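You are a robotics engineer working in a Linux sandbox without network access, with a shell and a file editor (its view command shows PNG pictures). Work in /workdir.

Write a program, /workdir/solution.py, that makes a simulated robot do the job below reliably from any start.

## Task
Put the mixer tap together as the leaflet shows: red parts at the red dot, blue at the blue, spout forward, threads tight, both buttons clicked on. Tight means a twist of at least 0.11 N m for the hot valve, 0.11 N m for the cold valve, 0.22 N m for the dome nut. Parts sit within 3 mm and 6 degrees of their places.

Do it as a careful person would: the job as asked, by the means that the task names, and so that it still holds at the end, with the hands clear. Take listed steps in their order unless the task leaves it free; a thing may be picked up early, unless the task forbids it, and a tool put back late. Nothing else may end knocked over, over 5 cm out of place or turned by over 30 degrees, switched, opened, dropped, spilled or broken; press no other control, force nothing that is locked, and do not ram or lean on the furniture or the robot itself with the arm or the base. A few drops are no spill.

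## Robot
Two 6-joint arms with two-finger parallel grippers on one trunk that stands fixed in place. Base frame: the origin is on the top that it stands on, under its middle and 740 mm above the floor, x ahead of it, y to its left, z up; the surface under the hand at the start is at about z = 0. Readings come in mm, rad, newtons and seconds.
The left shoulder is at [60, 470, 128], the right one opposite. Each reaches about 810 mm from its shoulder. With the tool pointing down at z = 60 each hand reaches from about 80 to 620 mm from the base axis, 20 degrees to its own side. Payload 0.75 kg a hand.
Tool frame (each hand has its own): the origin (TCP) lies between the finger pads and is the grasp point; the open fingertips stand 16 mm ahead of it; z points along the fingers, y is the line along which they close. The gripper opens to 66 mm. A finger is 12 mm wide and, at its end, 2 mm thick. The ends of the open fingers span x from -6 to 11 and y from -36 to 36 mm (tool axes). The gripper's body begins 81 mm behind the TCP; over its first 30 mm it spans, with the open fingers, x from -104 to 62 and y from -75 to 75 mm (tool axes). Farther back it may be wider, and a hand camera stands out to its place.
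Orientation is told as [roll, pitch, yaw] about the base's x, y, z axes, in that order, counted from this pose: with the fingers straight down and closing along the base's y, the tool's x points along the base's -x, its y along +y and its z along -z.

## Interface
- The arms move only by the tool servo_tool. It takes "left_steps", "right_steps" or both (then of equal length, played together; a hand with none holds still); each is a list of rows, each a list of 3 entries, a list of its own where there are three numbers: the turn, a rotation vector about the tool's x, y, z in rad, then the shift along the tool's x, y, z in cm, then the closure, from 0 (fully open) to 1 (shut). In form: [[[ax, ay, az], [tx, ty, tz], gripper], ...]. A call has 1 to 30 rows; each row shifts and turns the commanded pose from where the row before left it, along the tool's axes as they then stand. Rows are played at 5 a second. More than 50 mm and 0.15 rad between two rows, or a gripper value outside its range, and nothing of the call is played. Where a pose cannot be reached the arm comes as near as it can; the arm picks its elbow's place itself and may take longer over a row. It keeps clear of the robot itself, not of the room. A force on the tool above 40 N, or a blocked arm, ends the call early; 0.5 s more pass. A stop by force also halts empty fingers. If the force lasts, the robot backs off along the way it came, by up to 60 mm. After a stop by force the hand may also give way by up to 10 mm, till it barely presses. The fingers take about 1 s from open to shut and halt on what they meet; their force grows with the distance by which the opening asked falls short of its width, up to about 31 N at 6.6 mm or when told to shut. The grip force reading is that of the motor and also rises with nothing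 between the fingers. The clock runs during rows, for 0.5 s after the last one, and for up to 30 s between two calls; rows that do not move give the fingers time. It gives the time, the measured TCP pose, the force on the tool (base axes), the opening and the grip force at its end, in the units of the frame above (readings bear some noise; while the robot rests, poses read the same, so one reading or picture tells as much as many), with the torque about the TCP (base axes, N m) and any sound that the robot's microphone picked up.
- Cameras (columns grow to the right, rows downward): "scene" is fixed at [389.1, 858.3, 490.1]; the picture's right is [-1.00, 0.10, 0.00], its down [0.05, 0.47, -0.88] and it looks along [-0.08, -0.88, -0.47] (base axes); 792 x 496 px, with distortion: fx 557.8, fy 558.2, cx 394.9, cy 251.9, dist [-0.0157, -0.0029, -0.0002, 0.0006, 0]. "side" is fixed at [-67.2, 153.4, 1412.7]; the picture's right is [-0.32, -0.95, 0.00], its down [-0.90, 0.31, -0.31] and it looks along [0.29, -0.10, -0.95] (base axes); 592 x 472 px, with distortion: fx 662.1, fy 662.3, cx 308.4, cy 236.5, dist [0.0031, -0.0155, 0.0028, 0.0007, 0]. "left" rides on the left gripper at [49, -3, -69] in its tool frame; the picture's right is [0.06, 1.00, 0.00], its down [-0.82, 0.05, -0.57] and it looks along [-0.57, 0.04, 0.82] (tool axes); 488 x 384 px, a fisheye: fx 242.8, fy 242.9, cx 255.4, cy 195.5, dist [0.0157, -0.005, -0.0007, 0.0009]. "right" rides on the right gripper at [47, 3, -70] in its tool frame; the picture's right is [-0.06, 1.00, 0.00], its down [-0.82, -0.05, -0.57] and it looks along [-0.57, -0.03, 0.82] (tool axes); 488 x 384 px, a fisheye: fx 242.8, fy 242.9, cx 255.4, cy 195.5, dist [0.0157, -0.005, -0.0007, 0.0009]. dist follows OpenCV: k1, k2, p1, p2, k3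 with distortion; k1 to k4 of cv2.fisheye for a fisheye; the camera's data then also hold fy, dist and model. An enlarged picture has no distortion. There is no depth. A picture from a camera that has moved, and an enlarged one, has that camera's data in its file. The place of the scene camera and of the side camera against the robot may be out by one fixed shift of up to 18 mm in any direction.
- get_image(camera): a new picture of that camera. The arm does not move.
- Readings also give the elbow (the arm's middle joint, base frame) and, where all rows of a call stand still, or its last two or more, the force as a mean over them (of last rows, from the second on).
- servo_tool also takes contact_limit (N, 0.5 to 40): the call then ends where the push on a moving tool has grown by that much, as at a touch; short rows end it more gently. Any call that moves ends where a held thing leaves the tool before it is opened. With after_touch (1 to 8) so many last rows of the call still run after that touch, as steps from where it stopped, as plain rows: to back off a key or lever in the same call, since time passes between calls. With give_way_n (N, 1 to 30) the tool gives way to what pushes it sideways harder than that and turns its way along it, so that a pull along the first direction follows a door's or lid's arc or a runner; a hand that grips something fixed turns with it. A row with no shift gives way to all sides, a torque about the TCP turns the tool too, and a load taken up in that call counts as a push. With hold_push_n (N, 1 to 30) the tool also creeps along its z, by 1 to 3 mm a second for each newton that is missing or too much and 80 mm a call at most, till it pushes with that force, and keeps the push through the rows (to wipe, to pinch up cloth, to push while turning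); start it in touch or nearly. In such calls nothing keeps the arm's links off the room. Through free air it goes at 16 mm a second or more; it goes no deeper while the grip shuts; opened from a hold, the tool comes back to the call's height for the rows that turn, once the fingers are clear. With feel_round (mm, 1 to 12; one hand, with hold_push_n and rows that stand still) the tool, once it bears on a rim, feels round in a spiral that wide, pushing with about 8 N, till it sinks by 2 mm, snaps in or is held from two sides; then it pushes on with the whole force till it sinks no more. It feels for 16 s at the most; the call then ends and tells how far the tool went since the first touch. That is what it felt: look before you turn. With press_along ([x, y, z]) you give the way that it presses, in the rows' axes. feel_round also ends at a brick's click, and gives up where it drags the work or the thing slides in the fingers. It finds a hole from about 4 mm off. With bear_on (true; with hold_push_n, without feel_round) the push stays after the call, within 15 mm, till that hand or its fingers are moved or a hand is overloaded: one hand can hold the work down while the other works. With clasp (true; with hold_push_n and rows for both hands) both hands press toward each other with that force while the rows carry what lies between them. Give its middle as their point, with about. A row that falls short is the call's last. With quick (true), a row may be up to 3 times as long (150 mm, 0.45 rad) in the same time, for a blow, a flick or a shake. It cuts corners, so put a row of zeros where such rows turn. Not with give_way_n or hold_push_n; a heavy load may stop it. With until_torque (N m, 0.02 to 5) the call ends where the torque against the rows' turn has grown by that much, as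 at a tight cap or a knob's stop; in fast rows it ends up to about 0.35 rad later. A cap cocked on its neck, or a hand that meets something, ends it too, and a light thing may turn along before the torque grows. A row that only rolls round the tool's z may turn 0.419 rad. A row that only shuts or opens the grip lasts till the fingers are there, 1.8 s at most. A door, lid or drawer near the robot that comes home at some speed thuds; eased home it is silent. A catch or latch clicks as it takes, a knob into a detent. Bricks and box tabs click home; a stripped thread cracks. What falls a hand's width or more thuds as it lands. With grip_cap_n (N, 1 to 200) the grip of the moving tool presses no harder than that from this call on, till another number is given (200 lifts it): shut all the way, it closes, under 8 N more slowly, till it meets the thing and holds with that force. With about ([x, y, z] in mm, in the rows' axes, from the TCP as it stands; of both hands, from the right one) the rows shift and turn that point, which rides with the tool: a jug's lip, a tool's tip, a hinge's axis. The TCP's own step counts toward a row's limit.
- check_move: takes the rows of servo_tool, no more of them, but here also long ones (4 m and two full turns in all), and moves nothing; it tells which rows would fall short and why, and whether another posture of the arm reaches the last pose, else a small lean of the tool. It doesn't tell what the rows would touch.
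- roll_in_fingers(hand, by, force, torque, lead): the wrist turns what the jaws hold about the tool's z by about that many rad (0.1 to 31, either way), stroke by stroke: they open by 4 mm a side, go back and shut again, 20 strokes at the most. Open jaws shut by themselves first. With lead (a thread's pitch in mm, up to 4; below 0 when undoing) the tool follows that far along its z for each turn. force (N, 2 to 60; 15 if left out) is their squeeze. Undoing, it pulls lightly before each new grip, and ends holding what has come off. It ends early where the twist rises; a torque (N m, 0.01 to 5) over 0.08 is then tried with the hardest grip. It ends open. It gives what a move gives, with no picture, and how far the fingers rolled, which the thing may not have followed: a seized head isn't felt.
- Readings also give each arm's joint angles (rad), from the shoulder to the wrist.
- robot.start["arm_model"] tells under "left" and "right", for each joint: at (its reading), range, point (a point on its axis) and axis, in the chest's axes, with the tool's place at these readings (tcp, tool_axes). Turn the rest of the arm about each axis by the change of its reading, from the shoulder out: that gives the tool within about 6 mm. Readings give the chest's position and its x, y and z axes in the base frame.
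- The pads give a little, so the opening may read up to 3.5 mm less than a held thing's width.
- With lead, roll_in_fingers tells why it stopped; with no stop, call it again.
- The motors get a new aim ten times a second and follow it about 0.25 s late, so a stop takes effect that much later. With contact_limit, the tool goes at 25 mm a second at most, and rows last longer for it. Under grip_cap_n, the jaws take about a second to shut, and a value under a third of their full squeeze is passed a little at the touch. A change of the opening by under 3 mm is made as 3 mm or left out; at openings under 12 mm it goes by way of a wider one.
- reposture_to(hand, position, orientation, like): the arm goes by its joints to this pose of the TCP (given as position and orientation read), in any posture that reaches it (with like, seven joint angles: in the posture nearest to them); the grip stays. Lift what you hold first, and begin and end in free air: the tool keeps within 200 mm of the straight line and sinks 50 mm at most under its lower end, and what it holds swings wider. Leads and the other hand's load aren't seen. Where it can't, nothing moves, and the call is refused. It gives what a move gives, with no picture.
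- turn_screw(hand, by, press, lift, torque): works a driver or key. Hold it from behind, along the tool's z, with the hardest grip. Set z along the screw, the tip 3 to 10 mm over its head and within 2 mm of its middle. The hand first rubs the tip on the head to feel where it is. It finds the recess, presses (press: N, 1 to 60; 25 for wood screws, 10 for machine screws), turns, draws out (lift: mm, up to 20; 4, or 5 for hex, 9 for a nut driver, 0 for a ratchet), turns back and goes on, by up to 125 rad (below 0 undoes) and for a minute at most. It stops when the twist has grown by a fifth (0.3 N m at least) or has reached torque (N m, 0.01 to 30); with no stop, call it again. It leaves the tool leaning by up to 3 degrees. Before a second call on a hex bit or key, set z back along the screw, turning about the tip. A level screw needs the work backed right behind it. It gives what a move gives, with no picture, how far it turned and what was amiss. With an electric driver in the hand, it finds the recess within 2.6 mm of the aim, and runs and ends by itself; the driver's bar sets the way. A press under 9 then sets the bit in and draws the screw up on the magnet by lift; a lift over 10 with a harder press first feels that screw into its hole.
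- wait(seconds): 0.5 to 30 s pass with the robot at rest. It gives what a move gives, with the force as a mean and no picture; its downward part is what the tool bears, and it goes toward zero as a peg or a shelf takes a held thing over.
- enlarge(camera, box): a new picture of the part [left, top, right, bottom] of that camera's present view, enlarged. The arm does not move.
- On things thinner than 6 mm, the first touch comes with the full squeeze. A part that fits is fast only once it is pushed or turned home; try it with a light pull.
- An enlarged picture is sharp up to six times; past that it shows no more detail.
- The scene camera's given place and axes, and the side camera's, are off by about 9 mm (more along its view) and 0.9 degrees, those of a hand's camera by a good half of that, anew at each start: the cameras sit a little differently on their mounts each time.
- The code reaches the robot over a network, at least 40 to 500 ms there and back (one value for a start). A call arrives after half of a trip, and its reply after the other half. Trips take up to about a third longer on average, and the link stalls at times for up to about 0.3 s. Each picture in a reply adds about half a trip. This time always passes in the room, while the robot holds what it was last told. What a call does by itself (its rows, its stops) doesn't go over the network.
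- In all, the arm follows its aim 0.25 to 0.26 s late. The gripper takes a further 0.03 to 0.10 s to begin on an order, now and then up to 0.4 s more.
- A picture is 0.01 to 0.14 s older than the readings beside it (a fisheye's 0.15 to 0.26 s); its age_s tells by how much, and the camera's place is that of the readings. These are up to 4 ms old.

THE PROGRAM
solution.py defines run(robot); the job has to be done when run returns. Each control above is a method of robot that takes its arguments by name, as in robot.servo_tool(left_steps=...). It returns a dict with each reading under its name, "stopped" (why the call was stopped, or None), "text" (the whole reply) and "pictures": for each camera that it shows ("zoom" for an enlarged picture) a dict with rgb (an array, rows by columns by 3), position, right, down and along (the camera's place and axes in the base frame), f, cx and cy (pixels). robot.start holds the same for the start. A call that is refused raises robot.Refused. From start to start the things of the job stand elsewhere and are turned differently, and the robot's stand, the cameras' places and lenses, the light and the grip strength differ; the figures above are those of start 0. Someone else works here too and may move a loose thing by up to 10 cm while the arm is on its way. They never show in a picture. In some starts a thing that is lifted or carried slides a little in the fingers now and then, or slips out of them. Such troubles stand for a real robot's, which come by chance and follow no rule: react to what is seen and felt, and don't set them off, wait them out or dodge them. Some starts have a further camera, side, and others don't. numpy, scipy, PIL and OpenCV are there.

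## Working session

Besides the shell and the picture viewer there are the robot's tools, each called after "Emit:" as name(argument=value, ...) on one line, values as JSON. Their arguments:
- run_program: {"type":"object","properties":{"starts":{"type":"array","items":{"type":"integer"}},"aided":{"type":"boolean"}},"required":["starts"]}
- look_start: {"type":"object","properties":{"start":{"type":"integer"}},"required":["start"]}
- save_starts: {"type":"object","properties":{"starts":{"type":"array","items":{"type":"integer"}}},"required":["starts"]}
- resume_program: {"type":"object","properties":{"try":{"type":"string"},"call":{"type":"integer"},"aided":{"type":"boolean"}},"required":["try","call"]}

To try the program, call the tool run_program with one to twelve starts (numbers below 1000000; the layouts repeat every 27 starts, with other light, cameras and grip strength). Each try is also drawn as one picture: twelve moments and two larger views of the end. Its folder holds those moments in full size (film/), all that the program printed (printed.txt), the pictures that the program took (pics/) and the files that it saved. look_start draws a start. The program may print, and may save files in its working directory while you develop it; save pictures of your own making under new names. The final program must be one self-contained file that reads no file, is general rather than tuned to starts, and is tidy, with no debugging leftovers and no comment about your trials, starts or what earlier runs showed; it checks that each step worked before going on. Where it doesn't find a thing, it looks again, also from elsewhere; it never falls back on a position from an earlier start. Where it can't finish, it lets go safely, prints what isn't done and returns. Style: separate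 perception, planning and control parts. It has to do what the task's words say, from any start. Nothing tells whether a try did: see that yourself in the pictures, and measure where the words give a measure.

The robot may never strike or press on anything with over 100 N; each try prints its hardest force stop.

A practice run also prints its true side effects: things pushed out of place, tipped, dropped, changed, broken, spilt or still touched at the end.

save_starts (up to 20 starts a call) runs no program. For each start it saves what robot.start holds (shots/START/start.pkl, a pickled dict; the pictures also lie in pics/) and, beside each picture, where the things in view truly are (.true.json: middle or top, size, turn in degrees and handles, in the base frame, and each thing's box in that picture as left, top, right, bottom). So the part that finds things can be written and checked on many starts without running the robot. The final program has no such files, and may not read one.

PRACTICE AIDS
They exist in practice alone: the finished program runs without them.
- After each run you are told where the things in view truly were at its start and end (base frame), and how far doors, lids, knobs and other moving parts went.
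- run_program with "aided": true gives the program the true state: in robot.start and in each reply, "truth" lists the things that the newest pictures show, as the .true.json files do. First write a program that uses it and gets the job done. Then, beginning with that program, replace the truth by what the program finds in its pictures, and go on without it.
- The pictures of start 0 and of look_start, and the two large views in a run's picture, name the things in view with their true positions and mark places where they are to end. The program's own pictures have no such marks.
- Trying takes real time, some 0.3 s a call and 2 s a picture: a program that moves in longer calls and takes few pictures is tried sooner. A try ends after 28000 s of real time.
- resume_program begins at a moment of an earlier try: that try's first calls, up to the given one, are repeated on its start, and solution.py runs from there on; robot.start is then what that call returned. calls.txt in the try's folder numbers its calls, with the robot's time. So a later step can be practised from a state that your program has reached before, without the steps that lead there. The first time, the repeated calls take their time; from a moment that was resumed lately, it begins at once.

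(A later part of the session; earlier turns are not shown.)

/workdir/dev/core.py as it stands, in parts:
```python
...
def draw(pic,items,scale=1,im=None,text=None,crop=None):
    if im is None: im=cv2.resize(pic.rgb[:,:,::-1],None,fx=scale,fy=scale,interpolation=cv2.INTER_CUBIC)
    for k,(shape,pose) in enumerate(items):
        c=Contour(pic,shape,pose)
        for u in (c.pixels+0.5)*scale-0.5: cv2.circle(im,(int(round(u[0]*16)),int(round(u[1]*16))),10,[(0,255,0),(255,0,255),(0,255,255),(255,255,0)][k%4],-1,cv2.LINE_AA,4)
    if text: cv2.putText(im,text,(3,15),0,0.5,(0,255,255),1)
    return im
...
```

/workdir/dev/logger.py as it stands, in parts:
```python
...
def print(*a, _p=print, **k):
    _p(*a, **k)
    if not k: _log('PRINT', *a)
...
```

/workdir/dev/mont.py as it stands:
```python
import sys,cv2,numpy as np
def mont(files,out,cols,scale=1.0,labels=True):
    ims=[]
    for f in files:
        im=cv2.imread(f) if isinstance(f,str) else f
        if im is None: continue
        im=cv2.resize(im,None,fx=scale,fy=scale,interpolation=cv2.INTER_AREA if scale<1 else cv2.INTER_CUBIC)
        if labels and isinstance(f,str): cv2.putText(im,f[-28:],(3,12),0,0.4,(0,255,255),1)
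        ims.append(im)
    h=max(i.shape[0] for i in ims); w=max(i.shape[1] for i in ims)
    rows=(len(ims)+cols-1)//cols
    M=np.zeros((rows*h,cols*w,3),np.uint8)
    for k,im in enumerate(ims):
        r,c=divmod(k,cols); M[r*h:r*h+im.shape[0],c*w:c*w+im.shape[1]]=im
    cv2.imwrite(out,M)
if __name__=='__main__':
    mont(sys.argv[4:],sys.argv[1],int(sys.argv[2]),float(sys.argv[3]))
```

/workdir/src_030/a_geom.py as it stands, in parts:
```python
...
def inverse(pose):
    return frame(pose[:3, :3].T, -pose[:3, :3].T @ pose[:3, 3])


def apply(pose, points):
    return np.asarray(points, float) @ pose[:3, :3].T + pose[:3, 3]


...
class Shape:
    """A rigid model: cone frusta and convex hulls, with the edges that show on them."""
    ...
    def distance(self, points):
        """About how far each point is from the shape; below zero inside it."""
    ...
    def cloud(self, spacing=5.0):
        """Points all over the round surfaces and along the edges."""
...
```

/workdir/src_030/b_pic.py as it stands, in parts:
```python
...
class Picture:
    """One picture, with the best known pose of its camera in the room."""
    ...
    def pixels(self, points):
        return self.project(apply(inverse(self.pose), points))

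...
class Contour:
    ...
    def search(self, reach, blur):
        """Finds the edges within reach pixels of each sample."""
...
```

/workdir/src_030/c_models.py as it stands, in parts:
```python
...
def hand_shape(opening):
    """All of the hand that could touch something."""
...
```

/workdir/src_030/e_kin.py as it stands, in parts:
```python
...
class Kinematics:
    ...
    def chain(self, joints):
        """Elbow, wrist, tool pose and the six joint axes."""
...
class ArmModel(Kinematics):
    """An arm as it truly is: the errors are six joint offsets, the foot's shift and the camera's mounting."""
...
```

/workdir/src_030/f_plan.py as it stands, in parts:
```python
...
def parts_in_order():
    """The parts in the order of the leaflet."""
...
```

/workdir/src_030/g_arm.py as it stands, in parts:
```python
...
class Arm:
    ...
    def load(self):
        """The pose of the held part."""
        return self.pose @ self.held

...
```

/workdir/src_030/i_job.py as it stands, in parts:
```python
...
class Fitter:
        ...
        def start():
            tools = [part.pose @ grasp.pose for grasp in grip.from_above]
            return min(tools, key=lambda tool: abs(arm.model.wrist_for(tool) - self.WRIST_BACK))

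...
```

```bash
cd /workdir && cat src/a_geom.py src/d_find.py
```

```text
from functools import cached_property, lru_cache
from itertools import chain

import cv2
import numpy as np
from scipy.spatial import ConvexHull
from scipy.spatial.transform import Rotation

cv2.setNumThreads(1)

# ======================================================================================
# Geometry
# ======================================================================================

EX, EY, EZ = np.eye(3)
TOOL_DOWN = np.diag([-1.0, 1.0, -1.0])


def unit(v):
    v = np.asarray(v, float)
    return v / (np.linalg.norm(v, axis=-1, keepdims=True) + 1e-12)


def norm(v):
    return float(np.linalg.norm(v))


def wrap(angle, period=2 * np.pi):
    return (angle + period / 2) % period - period / 2


def rot(vector):
    return cv2.Rodrigues(np.array(vector, float))[0]


def rotvec(matrix):
    return Rotation.from_matrix(matrix[:3, :3]).as_rotvec()


def frame(rotation=None, position=(0, 0, 0)):
    pose = np.eye(4)
    if rotation is not None:
        pose[:3, :3] = rotation[:3, :3]
    pose[:3, 3] = position
    return pose


def shift(x=0.0, y=0.0, z=0.0):
    return frame(None, (x, y, z))


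def turn(vector):
    return frame(rot(vector))


def inverse(pose):
    return frame(pose[:3, :3].T, -pose[:3, :3].T @ pose[:3, 3])


def apply(pose, points):
    return np.asarray(points, float) @ pose[:3, :3].T + pose[:3, 3]


def moved(pose, offset):
    return frame(pose, pose[:3, 3] + offset)


def about_y(angle):
    c, s = np.cos(angle), np.sin(angle)
    return np.array([[c, 0, s], [0, 1, 0], [-s, 0, c]])


def about_z(angle):
    c, s = np.cos(angle), np.sin(angle)
    return np.array([[c, -s, 0], [s, c, 0], [0, 0, 1]])


def along(z, position=(0, 0, 0), x=None):
    """A frame with this z axis, and its x axis as near as can be to x."""
    z = unit(z)
    if x is None or norm(np.cross(x, z)) < 1e-6:
        x = EX if abs(z[0]) < 0.9 else EY
    y = unit(np.cross(z, x))
    return frame(np.column_stack([np.cross(y, z), y, z]), position)


def angle_between(a, b):
    return float(np.arctan2(norm(np.cross(a, b)), np.dot(a, b)))


def heading(vector):
    return float(np.arctan2(vector[1], vector[0]))


def level(angle):
    return np.array([np.cos(angle), np.sin(angle), 0.0])


def flat(pose):
    """The pose of a thing that stands on the table, without the errors in its height and tilt."""
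    return frame(about_z(heading(pose[:3, 0])), pose[:3, 3] * [1, 1, 0])


def tilt_of(pose):
    return angle_between(pose[:3, 2], EZ)


def difference(a, b):
    """Shift and turn, in the outer axes, that take pose a to pose b."""
    return np.r_[b[:3, 3] - a[:3, 3], rotvec(b[:3, :3] @ a[:3, :3].T)]


def nudged(pose, step):
    return frame(rot(step[3:]) @ pose[:3, :3], pose[:3, 3] + step[:3])


def box_corners(xs, ys, zs):
    return np.array([(x, y, z) for x in xs for y in ys for z in zs], float)


class Shape:
    """A rigid model: cone frusta and convex hulls, with the edges that show on them."""

    def __init__(self, spacing=1.5):
        self.spacing = spacing
        self.frusta = np.zeros((0, 10))
        self.hulls = []
        self.corners = np.zeros((0, 3))
        self.edges = np.zeros((0, 10))
        self.flanks = np.zeros((0, 10))

    def _add_edges(self, points, tangents, outward, weight):
        count = len(points)
        rows = np.column_stack([points, np.broadcast_to(tangents, (count, 3)),
                                np.broadcast_to(outward, (count, 3)), np.full(count, weight)])
        self.edges = np.vstack([self.edges, rows])

    def circle(self, radius, z, pose=np.eye(4), outward=(0.0, 1.0), weight=1.0):
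        count = 8 * max(2, round(2 * np.pi * round(radius) / self.spacing / 8))
        angles = np.arange(count) * 2 * np.pi / count
        radial = np.column_stack([np.cos(angles), np.sin(angles), 0 * angles])
        axes = pose[:3, :3].T
        self._add_edges(apply(pose, radial * radius + EZ * z), np.cross(EZ, radial) @ axes,
                        (radial * outward[0] + EZ * outward[1]) @ axes, weight)
        return self

    def mouth(self, radius, z, bore, depth, pose=np.eye(4)):
        """The two edges of the chamfer at the top of a hole."""
        return self.circle(radius, z, pose).circle(bore, z - depth, pose, (-2, 0.5))

    def line(self, a, b, outward, weight=1.0, count=None):
        a, b = np.array(a, float), np.array(b, float)
        count = count or max(1, round(norm(b - a) / self.spacing))
        share = (np.arange(count)[:, None] + 0.5) / count
        self._add_edges(a + share * (b - a), unit(b - a), unit(outward), weight)
        return self

    def lathe(self, profile, pose=np.eye(4), rims=None, weight=1.0, bore=0.0):
        """A turned solid or tube. The profile lists (radius, z) upward; rims names its sharp corners."""
        profile = np.array(profile, float)
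        outline = np.vstack([[0, profile[0, 1]], profile, [0, profile[-1, 1]]])
        normals = unit(np.diff(outline, axis=0)[:, ::-1] * [1, -1])
        for k in range(len(profile)) if rims is None else rims:
            self.circle(*profile[k], pose, unit(normals[k] + normals[k + 1]), weight)
        for (r0, z0), (r1, z1) in zip(profile, profile[1:]):
            if z1 - z0 < 1e-6:
                continue
            origin, axis = apply(pose, EZ * z0), pose[:3, 2]
            self.frusta = np.vstack([self.frusta, np.r_[origin, axis, z1 - z0, r0, r1, bore]])
            count = max(1, round(np.hypot(z1 - z0, r1 - r0) / self.spacing))
            for share in (np.arange(count) + 0.5) / count:
                for side in (-1, 1):
                    row = np.r_[origin + axis * share * (z1 - z0), axis, r0 + share * (r1 - r0),
                                (r1 - r0) / (z1 - z0), side, weight]
                    self.flanks = np.vstack([self.flanks, row])
        return self

    def rod(self, a, b, radius, weight=1.0):
        a, b = np.array(a, float), np.array(b, float)
        return self.lathe([(radius, 0), (radius, norm(b - a))], along(b - a, a), (), weight)

    def hull(self, points):
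        self.hulls.append(np.unique(ConvexHull(points).equations.round(6), axis=0))
        self.corners = np.vstack([self.corners, points])
        return self

    def prism(self, corners, z0, z1, top=1.0, sides=1.0, bottom=1.0):
        """An upright prism on corners listed anticlockwise, with weights for its edges."""
        corners = np.column_stack([corners, np.zeros(len(corners))])
        self.hull(np.vstack([corners + EZ * z0, corners + EZ * z1]))
        faces = unit(np.cross(np.roll(corners, -1, 0) - corners, EZ))
        for k, (a, b) in enumerate(zip(corners, np.roll(corners, -1, 0))):
            if top:
                self.line(a + EZ * z1, b + EZ * z1, faces[k] + EZ, top)
            if bottom:
                self.line(a + EZ * z0, b + EZ * z0, faces[k] - EZ, bottom)
            if sides:
                self.line(a + EZ * z0, a + EZ * z1, faces[k] + faces[k - 1], sides)
        return self

    def include(self, other, pose=np.eye(4), weight=1.0):
        """Adds another shape; with no weight it only hides what lies behind it."""
        axes, back = pose[:3, :3].T, inverse(pose)
        frusta, edges, flanks = other.frusta.copy(), other.edges.copy(), other.flanks.copy()
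        for rows in (frusta, edges, flanks):
            rows[:, :3], rows[:, 3:6] = apply(pose, rows[:, :3]), rows[:, 3:6] @ axes
        edges[:, 6:9] = edges[:, 6:9] @ axes
        edges[:, 9] *= weight
        flanks[:, 9] *= weight
        self.frusta = np.vstack([self.frusta, frusta])
        self.hulls += [planes @ back for planes in other.hulls]
        self.corners = np.vstack([self.corners, apply(pose, other.corners)])
        if weight:
            self.edges = np.vstack([self.edges, edges])
            self.flanks = np.vstack([self.flanks, flanks])
        return self

    def hides(self, points, eye):
        """Which of the points lie behind this shape, seen from the eye."""
        rays = eye - points
        hidden = np.zeros(len(points), bool)
        if len(self.frusta):
            origin, axis = self.frusta[:, :3], self.frusta[:, 3:6]
            length, r0, r1, bore = self.frusta[:, 6:].T
            z = points @ axis.T - (origin * axis).sum(1)
            dz = rays @ axis.T
            dz[np.abs(dz) < 1e-9] = 1e-9
            t0, t1 = -z / dz, (length - z) / dz
            near, far = np.maximum(np.minimum(t0, t1), 0), np.minimum(np.maximum(t0, t1), 1)
            a = (rays * rays).sum(1)[:, None] - dz * dz
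            b = (points * rays).sum(1)[:, None] - rays @ origin.T - z * dz
            c = (points * points).sum(1)[:, None] - 2 * points @ origin.T + (origin * origin).sum(1) - z * z
            blocked = (near < far) & (np.maximum((a * near + 2 * b) * near, (a * far + 2 * b) * far) + c >= bore ** 2)
            slope = (r1 - r0) / length
            radius, growth = r0 + slope * z, slope * dz
            a, b, c = a - growth * growth, b - radius * growth, c - radius * radius
            inside = np.zeros(z.shape, bool)
            for t in (near, far, np.clip(-b / np.maximum(a, 1e-9), near, far)):
                inside |= (a * t + 2 * b) * t + c < 0
            hidden |= (inside & blocked).any(1)
        for planes in self.hulls:
            height, rate = points @ planes[:, :3].T + planes[:, 3], rays @ planes[:, :3].T
            rate[np.abs(rate) < 1e-9] = 1e-9
            t = -height / rate
            hidden |= np.where(rate < 0, t, 0).max(1).clip(0) < np.where(rate > 0, t, 1).min(1).clip(None, 1)
        return hidden

    def distance(self, points):
        """About how far each point is from the shape; below zero inside it."""
        gaps = np.full(len(points), 1e3)
        if len(self.frusta):
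            origin, axis = self.frusta[:, :3], self.frusta[:, 3:6]
            length, r0, r1 = self.frusta[:, 6:9].T
            z = points @ axis.T - (origin * axis).sum(1)
            square = (points * points).sum(1)[:, None] - 2 * points @ origin.T + (origin * origin).sum(1)
            out = np.sqrt(np.maximum(square - z * z, 0)) - r0 - (r1 - r0) * (z / length).clip(0, 1)
            past = np.maximum(-z, z - length)
            gaps = (np.hypot(out.clip(0), past.clip(0)) + np.maximum(out, past).clip(None, 0)).min(1)
        for planes in self.hulls:
            gaps = np.minimum(gaps, (points @ planes[:, :3].T + planes[:, 3]).max(1))
        return gaps

    def cloud(self, spacing=5.0):
        """Points all over the round surfaces and along the edges."""
        points = [self.corners, self.edges[::max(1, int(spacing / self.spacing)), :3]]
        for row in self.frusta:
            length, r0, r1 = row[6:9]
            angles = np.linspace(0, 2 * np.pi, max(6, int(2 * np.pi * max(r0, r1) / spacing)), endpoint=False)
            ring, base = np.column_stack([np.cos(angles), np.sin(angles), 0 * angles]), along(row[3:6], row[:3])
            for share in np.linspace(0, 1, int(length / spacing / 1.5) + 2):
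                points.append(apply(base, ring * (r0 + share * (r1 - r0)) + EZ * share * length))
        points = np.vstack(points)
        return points[np.unique((points / spacing * 2).round(), axis=0, return_index=True)[1]]

    def outline(self, eye):
        """All edge and silhouette samples: points, tangents, lifted test points, weights."""
        centre, axis = self.flanks[:, :3], self.flanks[:, 3:6]
        radius, slope, side, weight = self.flanks[:, 6:].T
        height = ((eye - centre) * axis).sum(1)
        across = eye - centre - axis * height[:, None]
        cosine = (radius + slope * height) / (np.linalg.norm(across, axis=1) + 1e-9)
        weight = weight * (np.abs(cosine) < 0.97)
        cosine = cosine.clip(-1, 1)[:, None]
        across = unit(across)
        radial = across * cosine + np.cross(axis, across) * side[:, None] * np.sqrt(1 - cosine ** 2)
        points = np.vstack([self.edges[:, :3], centre + radial * radius[:, None]])
        tangents = np.vstack([self.edges[:, 3:6], unit(axis + radial * slope[:, None])])
        outward = np.vstack([self.edges[:, 6:9], radial])
        return points, tangents, points + 0.25 * outward, np.r_[self.edges[:, 9], weight]
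# ======================================================================================
# Perception: finding things in a picture
# ======================================================================================

COLOURS = {"red": (0, 0.25), "green": (1, 0.08), "blue": (2, 0.135)}  # channel, and its least lead over the others


def colour_mask(picture, colour):
    channel, lead = COLOURS[colour]
    rgb = cv2.GaussianBlur(picture.rgb.astype(np.float32), (0, 0), 0.8)
    return rgb[..., channel] - np.delete(rgb, channel, 2).max(2) > lead * (rgb.sum(2) + DARK)


def colour_share(picture, colour, points):
    """The share of these points that show the colour."""
    pixels = picture.pixels(points)
    pixels = pixels[picture.contains(pixels)].round().astype(int)
    return float(colour_mask(picture, colour)[pixels[:, 1], pixels[:, 0]].mean()) if len(pixels) else 0.0


def blobs(mask, least):
    """The pixels of each patch in a mask, the largest first."""
    count, labels, stats, _ = cv2.connectedComponentsWithStats(mask.astype(np.uint8))
    order = [k for k in np.argsort(-stats[:, cv2.CC_STAT_AREA]) if k and stats[k, cv2.CC_STAT_AREA] >= least]
    return [np.argwhere(labels == k)[:, ::-1].astype(float) for k in order[:12]]


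def shortlist(picture, guesses, reach, count, shrink, screens=()):
    """Swings each guess, a shape and a pose, about the camera by up to reach pixels till it meets most edges.

    Gives the best ones as (index of the guess, pose)."""
    maps, reach, eye = picture.directions(shrink), int(reach / shrink) + 1, shift(*picture.pose[:3, 3])
    found = []
    for index, (shape, pose) in enumerate(guesses):
        contour = Contour(picture, shape, pose, screens, 300)
        if len(contour.points) < 10:
            continue
        scores = slide(maps, (contour.pixels + 0.5) / shrink - 0.5, contour.normals, contour.weights, reach)
        middle = contour.pixels.mean(0)
        found += [(value, index, middle, (place - reach) * shrink) for value, place in peaks(scores, 2, 2)]
    best = []
    for _, index, middle, offset in sorted(found, key=lambda entry: -entry[0])[:count]:
        before, after = picture.rays([middle, middle + offset])
        best.append((index, eye @ turn(np.cross(before, after)) @ inverse(eye) @ guesses[index][1]))
    return best


def best_fit(picture, shape, poses, prior, reach, count=3, sigmas=(4, 2, 1), screens=(), shrink=2):
    """The best fit of a shape near any of these poses."""
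    starts = [pose for _, pose in shortlist(picture, [(shape, pose) for pose in poses], reach, count, shrink, screens)]
    fits = [fit_shape([picture], shape, pose, prior, sigmas, screens) for pose in (poses[0], *starts)]
    return max(fits, key=lambda fit: fit.merit)


def spun(pose, count, centre=(0, 0, 0)):
    """The pose turned in equal steps about the upright line through a point."""
    return [shift(*centre) @ turn(EZ * 2 * np.pi * k / count) @ inverse(shift(*centre)) @ pose for k in range(count)]


def find_body(picture, shape=BODY):
    """Looks for the tap body round each red or blue spot that could be one of its dots."""
    poses = []
    for colour, x in (("red", -PORT_X), ("blue", PORT_X)):
        for pixels in blobs(colour_mask(picture, colour), 12):
            spot = picture.on_plane(pixels, DOT_Z)
            if norm(spot.std(0)) < 18 and norm(spot.mean(0)) < 900:
                poses += spun(shift(*(spot.mean(0) - [x, DOT_Y, DOT_Z])), 36, spot.mean(0))
    starts = shortlist(picture, [(shape, pose) for pose in poses], 6, 8, 2)
    fits = [fit_shape([picture], shape, pose, firmness(40, 10), (6, 4, 2, 1)) for _, pose in starts]
    return max(fits, key=lambda fit: fit.merit, default=Fit(np.eye(4)))


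def painted(picture, kind, colour, pose):
    """Whether a part at this pose shows the colour that it should have."""
    points = apply(pose, kind.cloud * [0.7, 0.7, 0.9] + kind.centre * 0.1)
    points = points[~picture.screen.hides(points, picture.pose[:3, 3])]
    return colour is None or colour_share(picture, colour, points) > kind.paint


def fit_part(picture, kind, starts, prior, screens=()):
    """The best fit from these starts, tried again from close by in case it has caught on a highlight or a shadow."""
    centre, axes = apply(starts[0], kind.centre), picture.pose[:3, :3]
    sigmas = np.maximum(np.array([2, 1, 0.5, 0.3]) * picture.scale(centre), 1)
    fit, anchor = max(((fit_shape([picture], kind.shape, pose, prior, sigmas, screens), pose) for pose in starts),
                      key=lambda pair: pair[0].merit)
    for step in np.vstack([np.eye(6), -np.eye(6)]) * [1.5, 1.5, 3, 0.15, 0.15, 0.05]:
        centre = apply(fit.pose, kind.centre)
        pose = frame(rot(axes @ step[3:]), centre + axes @ step[:3]) @ shift(*-centre) @ fit.pose
        fit = max(fit, fit_shape([picture], kind.shape, pose, prior, sigmas[1:], screens, anchor), key=lambda f: f.merit)
    return fit


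def find_part(picture, kind, colour, point, reach, settle, screens=()):
    """The best fit of such a part lying within reach mm of the point; settle lets a pose down on the ground."""
    scale, eye = picture.scale(point), picture.pose[:3, 3]

    def behind(pose, mark, aim):
        for _ in range(2):
            here = apply(pose, mark)
            pose = settle(kind, moved(pose, eye + (aim - eye) * (here[2] - eye[2]) / (aim[2] - eye[2]) - here))
        return pose

    if colour and colour_mask(picture, colour).sum() < 40 * scale ** 2:
        return Fit(np.eye(4))
    poses = [behind(rest, mark, point) for rest in kind.rests for mark in kind.marks]
    found = shortlist(picture, [(kind.shape, pose) for pose in poses], reach * scale, 8, max(2, round(scale)), screens)
    starts = [behind(poses[index], kind.centre, apply(swung, kind.centre)) for index, swung in found]
    starts = [pose for pose in starts if painted(picture, kind, colour, pose)]
    return fit_part(picture, kind, starts, firmness((10, 10, 2), (6, 6, 15)), screens) if starts else Fit(np.eye(4))


def refind_part(picture, kind, poses, prior, reach, screens=()):
    """The best fit of a part within reach mm of any of these poses."""
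    scale = picture.scale(apply(poses[0], kind.centre))
    found = shortlist(picture, [(kind.shape, pose) for pose in poses], reach * scale, 5, max(2, round(scale * 0.7)), screens)
    starts = [moved(poses[index], apply(swung, kind.centre) - apply(poses[index], kind.centre)) for index, swung in found]
    return fit_part(picture, kind, [poses[0], *starts], prior, screens)


def slide_part(picture, kind, poses, screens):
    """The best fit of a part that can only slide along and turn about the upright axis of these poses."""
    sigmas = np.maximum(np.array([1, 0.5, 0.3]) * picture.scale(poses[0][:3, 3]), 1)
    prior = firmness((0.15, 0.15, 3), (1, 1, 10))
    return max((fit_shape([picture], kind.shape, pose, prior, sigmas, screens) for pose in poses), key=lambda fit: fit.merit)


def fit_tap(whole, close, tap, body, screens=()):
    """The body's pose from a whole picture and an enlarged one, taken from the same place."""
    prior = firmness(3, 0.7)
    fit = fit_shape([whole], tap, body, prior, (4, 2, 1), screens)
    if fit.score < 0.62:
        poses = [flat(body) @ turn(EZ * by) for by in np.radians([0, -4, 4, -8, 8, -13, 13, -18, 18])]
        wide = best_fit(whole, tap, poses, firmness((15, 15, 2), (0.7, 0.7, 6)), 45, 6, screens=screens)
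        if wide.merit > 1.05 * fit.merit:
            fit, body = wide, wide.pose
    return fit_shape([whole, close], tap, fit.pose, prior, (3, 1.5, 1), screens, body)


def fit_fingers(picture, opening, tool):
    """Where the hand's own fingers lie in its picture."""
    screen, picture.screen = picture.screen, None
    sight = unit(picture.pose[:3, 3] - tool[:3, 3])
    fits = [fit_shape([picture], fingers_shape(opening), moved(tool, far * sight + aside * tool[:3, 1]),
                      firmness(8, 1), (10, 6, 3, 1.5, 1), anchor=tool) for far in (-8, 8) for aside in (-3, 3)]
    picture.screen = screen
    return max(fits, key=lambda fit: fit.score)


def find_board(pictures, side):
    """Looks for this side's mat round the middle of the largest blue-grey patch."""
    patches = []
    for picture in pictures:
        red, green, blue = cv2.split(cv2.GaussianBlur(picture.rgb.astype(np.float32), (0, 0), 1.5))
        mask = (blue - red > 0.03 * (red + green + blue)) & (green > red) & (green > 0.2 * np.median(green))
        for pixels in blobs(mask, 2000):
            points = picture.on_plane(pixels[::7], BOARD_Z)
            if norm(points.mean(0)) < 700 and points[:, 1].mean() * side > 0:
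                patches.append((len(pixels), picture, points))
    if not patches:
        return Fit(np.eye(4))
    _, picture, points = max(patches, key=lambda patch: patch[0])
    (x, y), _, angle = cv2.minAreaRect(points[:, :2].astype(np.float32))
    poses = spun(frame(about_z(np.radians(angle)), (x, y, 0)), 4, (x, y, 0))
    prior = firmness((20, 20, 4), (0.7, 0.7, 10))
    fits = [best_fit(picture, BOARDS[side], [pose], prior, 20, 2, (6, 3, 1.5, 1)) for pose in poses]
    return max(fits, key=lambda fit: fit.merit)


def find_leaflet(pictures):
    """The leaflet stands across the far side of the table and faces the robot."""
    prior = firmness((15, 25, 1), (0.2, 0.2, 3))
    fits = [fit_shape(pictures, LEAFLET, shift(x, y), prior, (10, 6, 3, 2))
            for x in range(480, 661, 20) for y in range(-140, 141, 35)]
    return max(fits, key=lambda fit: fit.merit)


class Foreground:
    """What a picture from above shows on the wood and the mats beside the things that are known."""

    STEP = 2

    def __init__(self, picture, mats, known):
        self.picture = picture
        tones = picture.tones(0.7)[::self.STEP, ::self.STEP]
        self.pixels = np.indices(tones.shape[:2])[::-1].transpose(1, 2, 0) * self.STEP
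        self.points = picture.on_plane(self.pixels, BOARD_Z + 0.5)
        x, y = self.points[..., 0], self.points[..., 1]
        self.open = ((np.linalg.norm((self.pixels - picture.centre) / picture.focal, axis=2) < 0.95)
                     & (x > -20) & (x < 680) & (np.abs(y) < 640))
        for shape, pose in [(picture.screen, np.eye(4)), *known]:
            self.cover(shape, pose)
        inside = np.full(x.shape, -1e3)
        for pose in mats:
            inside = np.maximum(inside, (BOARD_HALF - np.abs(apply(inverse(pose), self.points)[..., :2])).min(2))
        wood, mat = self._unlike(tones, inside < -3, 0.5), self._unlike(tones, inside > 3, 0.0)
        self.strength = np.where(inside < -8, wood, np.where(inside > 8, mat, np.minimum(wood, mat) - 0.4)).clip(0)

    def _unlike(self, tones, region, darkest):
        """From 0 to 1, how unlike each pixel is to the surface that fills the region."""
        region = region & self.open
        if region.sum() < 50:
            return np.ones(region.shape, np.float32)
        light = tones[..., 0] + DARK
        values = np.dstack([tones[..., 1:] / light[..., None], np.log(light)])
        usual = np.median(values[region], axis=0)
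        weights = (region & (np.linalg.norm(values[..., :2] - usual[:2], axis=2) < 0.2)).astype(np.float32)
        local = cv2.GaussianBlur((values - usual) * weights[..., None], (0, 0), 7)
        off = values - usual - local / (cv2.GaussianBlur(weights, (0, 0), 7)[..., None] + 0.02)
        unlike = np.maximum((np.linalg.norm(off[..., :2], axis=2) - 0.14) / 0.14, (off[..., 2] - 0.22) / 0.15)
        return np.maximum(unlike, (darkest - np.exp(off[..., 2])) / 0.12).clip(0, 1)

    def cover(self, shape, pose):
        back = inverse(pose)
        hidden = np.zeros(self.open.shape, np.uint8)
        hidden[self.open] = shape.hides(apply(back, self.points[self.open]), apply(back, self.picture.pose[:3, 3]))
        self.open &= cv2.dilate(hidden, np.ones((5, 5), np.uint8)) == 0

    def strike(self, point, radius):
        eye = self.picture.pose[:3, 3]
        self.open &= np.linalg.norm(np.cross(unit(self.points - eye), point - eye), axis=2) > radius

    def spots(self):
        """The places that stand out, as (strength, point), the plainest first."""
        salience = cv2.GaussianBlur((self.strength * self.open).astype(np.float32), (0, 0), 2.5)
        return [(value, self.picture.on_plane(place * self.STEP, 20.0))
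                for value, place in peaks(salience, 30, 4) if value > 0.13]
```

```bash
cd /workdir && cat > tmp/s5.py <<'EOF'
import glob,re,collections,sys
S=collections.defaultdict(list); T=collections.defaultdict(list)
for f in sorted(glob.glob('runs/*/log.txt')):
    if f[5:8]<sys.argv[1]: continue
    cur=None
    for l in open(f):
        m=re.search(r'== offer +(.*) real',l)
        if m: name=m[1]; kind=name.split()[-1] if 'check' not in name and 'ring' not in name else name; cur=[]; S[kind].append(cur)
        elif '==' in l: cur=None
        if cur is None: continue
        m=re.search(r'push .*lie \[(.*)\] tilt (\S+)',l)
        if m: cur.append(float(m[1].split()[2]))
        m=re.search(r'   tap (\S+) (\d+) .* at \[(.*)\]',l)
        if m: T[kind].append((int(m[2]),float(m[3].split()[2])))
import numpy as np
for k in S: print(k,sorted(c[-1] for c in S[k] if c)); t=np.array(T[k]); print('    body z',np.percentile(t[:,1],[0,5,50,95,100]).round(1),'support',np.percentile(t[:,0],[0,5,50]))
EOF
python tmp/s5.py 026; python - <<'EOF'
import sys; sys.path.insert(0,'/workdir/dev')
from core import *
for p in parts_in_order(): print(p.name, round(p.entry,1), round(p.clear,1))
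EOF
```

```text
valve [4.9, 5.3, 5.5, 5.6, 5.6, 5.7, 5.7, 5.7, 5.7, 5.8, 5.8, 5.9, 6.0, 6.0, 6.0, 6.1, 6.1, 6.1, 6.1, 6.2, 6.3, 6.3, 6.3, 6.3, 6.4, 6.4, 6.5, 6.6, 6.7, 6.7, 6.7, 6.7, 6.8, 6.8, 6.8, 6.8, 7.0, 7.2, 7.4, 7.4, 7.7, 8.1, 8.3, 8.6, 8.9, 11.0, 17.4]
    body z [-2.9 -1.2  0.8  3.   4.7] support [ 62.   87.4 293. ]
check valve [-0.4, -0.4, -0.2, -0.2, -0.1, -0.0, 0.1, 0.2, 0.2, 0.3, 0.5, 0.5, 0.8, 0.9, 1.0, 1.1, 1.2, 1.4, 1.9, 2.3, 2.9, 3.9, 4.9]
    body z [-3.  -0.5  0.6  1.7  2.1] support [220.  333.6 595. ]
lower glide ring [1.8, 1.9, 2.3, 2.4, 2.4, 2.6, 2.8, 2.9, 3.0, 3.3, 3.5, 3.9, 4.0, 4.1, 4.1, 4.3, 4.5, 4.5, 4.7, 4.7, 4.7, 5.6, 6.7]
    body z [-1.4 -0.4  0.5  1.6  2.4] support [358. 443. 657.]
spout [-0.3, -0.2, -0.2, -0.2, 0.1, 0.2, 0.3, 0.6, 0.7, 1.0, 1.4, 1.5, 1.9, 2.2, 2.2, 2.7, 2.9, 3.2, 3.5, 3.7, 4.0, 4.3]
    body z [-1.5 -0.5  0.7  2.3  2.6] support [240.   300.35 398.5 ]
upper glide ring [2.0, 2.2, 2.3, 3.0, 3.2, 3.4, 3.4, 3.4, 4.0, 4.1, 4.2, 4.5, 4.6, 4.7, 4.8, 4.8, 5.1, 5.3, 5.5, 5.6, 6.4, 7.1]
    body z [-0.4 -0.2  0.7  2.1  2.6] support [327. 377. 537.]
nut [4.6, 4.7, 4.9, 5.1, 5.1, 5.2, 5.3, 5.3, 5.3, 5.3, 5.3, 5.3, 5.3, 5.3, 5.4, 5.5, 5.7, 5.8, 6.3, 7.9, 8.4]
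    body z [-0.3  0.2  1.   2.1  2.3] support [272.  391.2 508. ]
shroud [-1.4, -1.3, -1.3, -1.2, -1.2, -1.2, -1.1, -1.0, -0.9, -0.8, -0.8, -0.7, -0.7, -0.6, -0.6, -0.6, -0.5, -0.5, -0.5, -0.4, -0.4, -0.3, -0.3, -0.3, -0.2, -0.2, -0.2, -0.2, 0.0, 0.1, 0.2, 0.3, 0.3, 0.4, 0.6, 0.8, 0.9, 1.1, 1.1, 1.1]
    body z [-2.6 -0.5  1.1  2.5  3.1] support [153. 234. 398.]
handle [-1.6, -1.6, -1.5, -1.2, -1.2, -1.0, -0.8, -0.7, -0.7, -0.7, -0.7, -0.6, -0.6, -0.5, -0.5, -0.5, -0.4, -0.4, -0.3, -0.3, -0.1, -0.1, -0.0, 0.1, 0.1, 0.1, 0.1, 0.1, 0.2, 0.4, 0.4, 0.4, 0.4, 0.4, 0.5, 0.5, 0.5, 0.6, 0.6, 0.6, 0.6, 0.7, 0.7, 1.3, 1.3, 1.5]
    body z [-3.1 -0.5  0.9  2.7  3.7] support [263.   291.95 396.5 ]
button [-5.4, -3.7, -3.5, -2.5, -2.4, -2.1, -1.7, -1.2, -1.2, -1.1, -0.9, -0.8, -0.7, -0.6, -0.5, -0.5, -0.3, -0.3, -0.2, -0.1, -0.1, -0.1, -0.1, 0.2, 0.3, 0.3, 0.4, 0.5, 0.6, 0.7, 0.8, 0.8, 0.8, 0.9, 1.1, 1.8, 2.1, 2.2]
    body z [-1.7 -0.3  1.   2.8  3.3] support [300.  346.4 571. ]
hot valve 20.1 20.1
cold valve 20.1 20.1
check valve 35.3 35.3
lower glide ring 60.6 72.6
spout 56.1 68.1
upper glide ring 18.1 30.1
dome nut 13.6 25.6
hot shroud 29.9 53.9
cold shroud 29.9 53.9
hot handle 26.9 26.9
cold handle 26.9 26.9
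hot button 6.9 6.9
cold button 6.9 6.9
```

```bash
cd /workdir && cat > tmp/mast.py <<'EOF'
import sys; sys.path.insert(0,'dev')
from core import *
M=Shape(6.0).rod((10,0,110),(-120,0,500),18)
ims=[]
for s in(0,6,8,11,14,17):
    P=pickle.load(open(f'shots/{s}/start.pkl','rb'))['pictures']
    for c in ('scene','side'):
        if c not in P: continue
        p=Picture(dict(P[c])); im=draw(p,[(M,np.eye(4))],1,text=f'{s} {c}')
        u=p.pixels(np.array([[-30.,0,230]]))[0].astype(int); x0=int(np.clip(u[0]-150,0,im.shape[1]-300)); y0=int(np.clip(u[1]-150,0,im.shape[0]-300))
        ims.append(im[y0:y0+300,x0:x0+300].copy())
mont(ims,'tmp/m2.png',4)
EOF
python tmp/mast.py
```

```text
(no output)
```

View /workdir/tmp/m2.png

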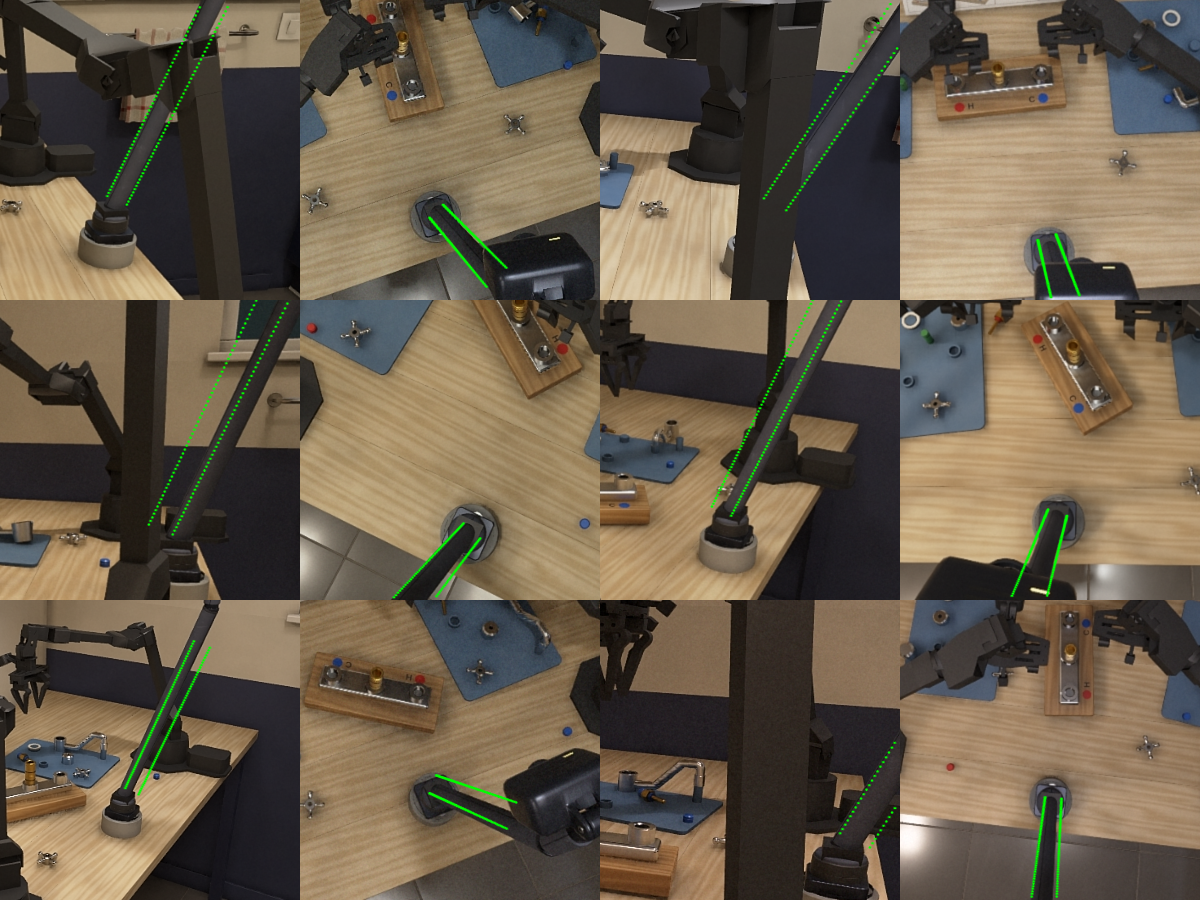

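```bash
cd /workdir && cat > tmp/mast2.py <<'EOF'
import sys; sys.path.insert(0,'dev')
from core import *
M=Shape(6.0).rod((5,0,110),(-125,0,500),16); C=M.cloud(5)
start=pickle.load(open('shots/0/start.pkl','rb')); ms={h:ArmModel(start,h) for h in('left','right')}
H=hand_shape(66)
for run in sorted(glob.glob('runs/03*/log.pkl')+glob.glob('runs/029*/log.pkl')+glob.glob('runs/028*/log.pkl')):
    d=pickle.load(open(run,'rb')); out=[]
    for n,kw,r in d['calls']:
        h='left' if 'left_steps' in kw else 'right'; m=ms[h]
        q=np.array(r[h+'_joint angles'])[JOINTS]; e,w,t,_=m.chain(q)
        a=H.distance(apply(inverse(t),C)).min(); b=M.distance(np.linspace(e,w,12)).min()
        out.append((a,b,n,q[0]))
    o=np.array(out); print(run[5:-8],'hand',[(int(x[2]),round(x[0])) for x in o[np.argsort(o[:,0])[:5]]],'fore',[(int(x[2]),round(x[1]),round(x[3],2)) for x in o[np.argsort(o[:,1])[:4]]])
print(ms['left'].limits, ms['left'].signs, ms['right'].signs)
EOF
python tmp/mast2.py | sed 's/np.float64//g'; cat tmp/p4.py
```

```text
028_start30 hand [(147, 70), (236, 71), (237, 72), (238, 72), (235, 73)] fore [(638, 212, (1.31)), (636, 213, (1.31)), (637, 213, (1.31)), (635, 213, (1.31))]
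028_start33 hand [(377, 48), (378, 50), (379, 50), (381, 51), (380, 51)] fore [(375, 79, (1.56)), (377, 87, (1.53)), (378, 89, (1.53)), (379, 89, (1.53))]
028_start44 hand [(696, -5), (231, 40), (233, 40), (232, 40), (215, 40)] fore [(696, 38, (1.72)), (226, 175, (1.4)), (223, 175, (1.4)), (227, 175, (1.4))]
028_start52 hand [(129, 43), (551, 49), (552, 49), (550, 49), (549, 51)] fore [(129, 155, (1.48)), (127, 166, (1.42)), (128, 166, (1.42)), (126, 167, (1.42))]
028_start54 hand [(390, 7), (389, 11), (387, 11), (388, 11), (386, 12)] fore [(390, 37, (1.69)), (387, 72, (1.58)), (389, 72, (1.58)), (388, 72, (1.58))]
028_start59 hand [(230, 38), (192, 38), (231, 38), (194, 38), (229, 38)] fore [(216, 159, (1.43)), (217, 159, (1.43)), (218, 159, (1.43)), (212, 159, (1.43))]
029_start55 hand [(684, 5), (201, 18), (199, 18), (200, 19), (198, 19)] fore [(684, 40, (1.7)), (225, 153, (1.45)), (226, 153, (1.45)), (235, 153, (1.45))]
029_start61 hand [(527, 25), (528, 25), (529, 25), (526, 28), (525, 34)] fore [(528, 132, (1.55)), (527, 132, (1.55)), (529, 132, (1.55)), (526, 134, (1.55))]
029_start62 hand [(143, 22), (142, 24), (141, 24), (140, 24), (139, 25)] fore [(143, 75, (1.65)), (141, 81, (1.58)), (140, 81, (1.58)), (139, 81, (1.58))]
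029_start63 hand [(275, 22), (273, 22), (274, 22), (272, 23), (271, 23)] fore [(547, 166, (1.45)), (282, 175, (1.4)), (785, 175, (1.44)), (310, 175, (1.4))]
029_start65 hand [(259, 70), (258, 70), (257, 70), (260, 70), (215, 72)] fore [(260, 198, (1.35)), (259, 198, (1.35)), (249, 198, (1.35)), (250, 198, (1.35))]
029_start66 hand [(328, 52), (310, 62), (307, 62), (308, 62), (309, 63)] fore [(328, 124, (1.48)), (325, 155, (1.4)), (324, 155, (1.4)), (326, 155, (1.4))]
030_start67 hand [(153, 15), (151, 30), (152, 30), (150, 30), (147, 31)] fore [(149, 95, (1.58)), (150, 95, (1.58)), (151, 95, (1.58)), (152, 95, (1.58))]
030_start68 hand [(368, -1), (372, -1), (366, -1), (370, 0), (312, 28)] fore [(366, 119, (1.81)), (370, 119, (1.81)), (368, 120, (1.81)), (372, 121, (1.81))]
030_start70 hand [(609, 8), (608, 12), (604, 12), (605, 12), (607, 12)] fore [(579, 40, (1.7)), (581, 51, (1.71)), (580, 51, (1.71)), (582, 52, (1.71))]
030_start72 hand [(465, 86), (466, 86), (464, 87), (463, 92), (226, 95)] fore [(556, 208, (1.27)), (555, 208, (1.27)), (553, 212, (1.27)), (554, 213, (1.27))]
030_start74 hand [(243, 43), (242, 43), (239, 43), (252, 44), (251, 44)] fore [(622, 149, (1.47)), (623, 149, (1.47)), (620, 150, (1.47)), (621, 150, (1.47))]
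030_start93 hand [(223, 38), (221, 50), (222, 50), (220, 50), (219, 50)] fore [(223, 116, (1.46)), (220, 140, (1.39)), (221, 140, (1.39)), (222, 140, (1.39))]
[[-3.05  3.05]
 [-1.82  1.22]
 [ 0.03  3.11]
 [-3.05  3.05]
 [-1.83  2.2 ]
 [-3.05  3.05]] [-1.  1.  1. -1.  1. -1.] [1. 1. 1. 1. 1. 1.]
import sys; sys.path.insert(0,'/workdir/dev')
from layout import *
sc,arms=layout(0)
for r in range(490,560,8): print(r,[round(approach_cost(arms[0].model,frame(about_z(-1)@TOOL_DOWN,arms[0].model.shoulder*[1,1,0]+r*level(-1)+EZ*z),55),2) for z in (102,154)],end='; ')
print()
for n in range(27):
    sc,arms=layout(n); P=Planner(sc,arms); s=f'{n} {sc.body[:2,3].round()}'
    for k in range(4):
        g=P.body_goal(); c,o=P.dragging(g)
        if o is None or norm((g-sc.body)[:3,3])<20: break
        s+=f' -{o[0].hand[0]}-> {g[:2,3]}'; sc.body=g
    print(s,[round(norm((g[:3,3]-a.model.shoulder)[:2])) for a in arms],flush=True)
```

```bash
cd /workdir && cat > tmp/s6.py <<'EOF'
import glob,re,collections,sys
S=collections.defaultdict(list)
for f in sorted(glob.glob('runs/*/log.txt')):
    if f[5:8]<'026': continue
    for l in open(f):
        m=re.search(r"inspect .* -> \('(.*?)', .*\) \[(.*)\]",l)
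        if m:
            k='check valve' if 'check' in m[1] else m[1].split()[-1]
            x=re.search("'"+k+r" (\S+) (\d+)'",m[2])
            if x: S[k].append((int(x[2]),float(x[1]),f[5:-8].replace('start','')))
for k in S: print(k,len(S[k]),sorted(S[k])[:6],'median',sorted(S[k])[len(S[k])//2][0],'low score',sorted(S[k],key=lambda x:x[1])[:3])
EOF
python tmp/s6.py
```

```text
spout 31 [(186, 0.46, '026_27'), (199, 0.68, '026_32'), (202, 0.48, '026_27'), (203, 0.47, '026_27'), (205, 0.47, '026_27'), (207, 0.49, '026_27')] median 229 low score [(186, 0.46, '026_27'), (205, 0.47, '026_27'), (203, 0.47, '026_27')]
valve 52 [(226, 0.74, '030_68'), (227, 0.77, '028_54'), (228, 0.77, '030_93'), (229, 0.77, '026_27'), (230, 0.81, '026_29'), (231, 0.77, '029_63')] median 241 low score [(226, 0.74, '030_68'), (234, 0.76, '029_63'), (229, 0.77, '026_27')]
ring 54 [(71, 0.81, '030_68'), (263, 0.7, '030_93'), (273, 0.72, '030_68'), (278, 0.74, '026_27'), (287, 0.75, '028_52'), (288, 0.75, '029_63')] median 316 low score [(263, 0.7, '030_93'), (273, 0.72, '030_68'), (278, 0.74, '026_27')]
button 48 [(59, 0.64, '028_59'), (68, 0.67, '026_32'), (91, 0.69, '026_27'), (99, 0.74, '026_31'), (100, 0.75, '028_44'), (100, 0.77, '026_31')] median 107 low score [(59, 0.64, '028_59'), (68, 0.67, '026_32'), (91, 0.69, '026_27')]
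handle 53 [(188, 0.56, '029_63'), (195, 0.58, '028_52'), (199, 0.6, '030_72'), (200, 0.6, '028_59'), (203, 0.61, '026_29'), (203, 0.61, '030_68')] median 217 low score [(188, 0.56, '029_63'), (195, 0.58, '028_52'), (200, 0.6, '028_59')]
nut 25 [(192, 0.62, '028_30'), (198, 0.63, '026_31'), (198, 0.64, '029_66'), (200, 0.65, '030_70'), (201, 0.67, '030_72'), (203, 0.67, '029_63')] median 229 low score [(192, 0.62, '028_30'), (198, 0.63, '026_31'), (198, 0.64, '029_66')]
shroud 52 [(213, 0.64, '028_54'), (219, 0.68, '028_44'), (227, 0.68, '030_72'), (227, 0.69, '029_61'), (228, 0.68, '028_52'), (230, 0.71, '026_31')] median 254 low score [(213, 0.64, '028_54'), (219, 0.68, '028_44'), (228, 0.68, '028_52')]
check valve 24 [(115, 0.68, '028_52'), (117, 0.7, '029_63'), (118, 0.74, '026_27'), (120, 0.72, '026_31'), (121, 0.71, '026_32'), (122, 0.73, '026_29')] median 126 low score [(115, 0.68, '028_52'), (117, 0.7, '029_63'), (121, 0.71, '026_32')]
```

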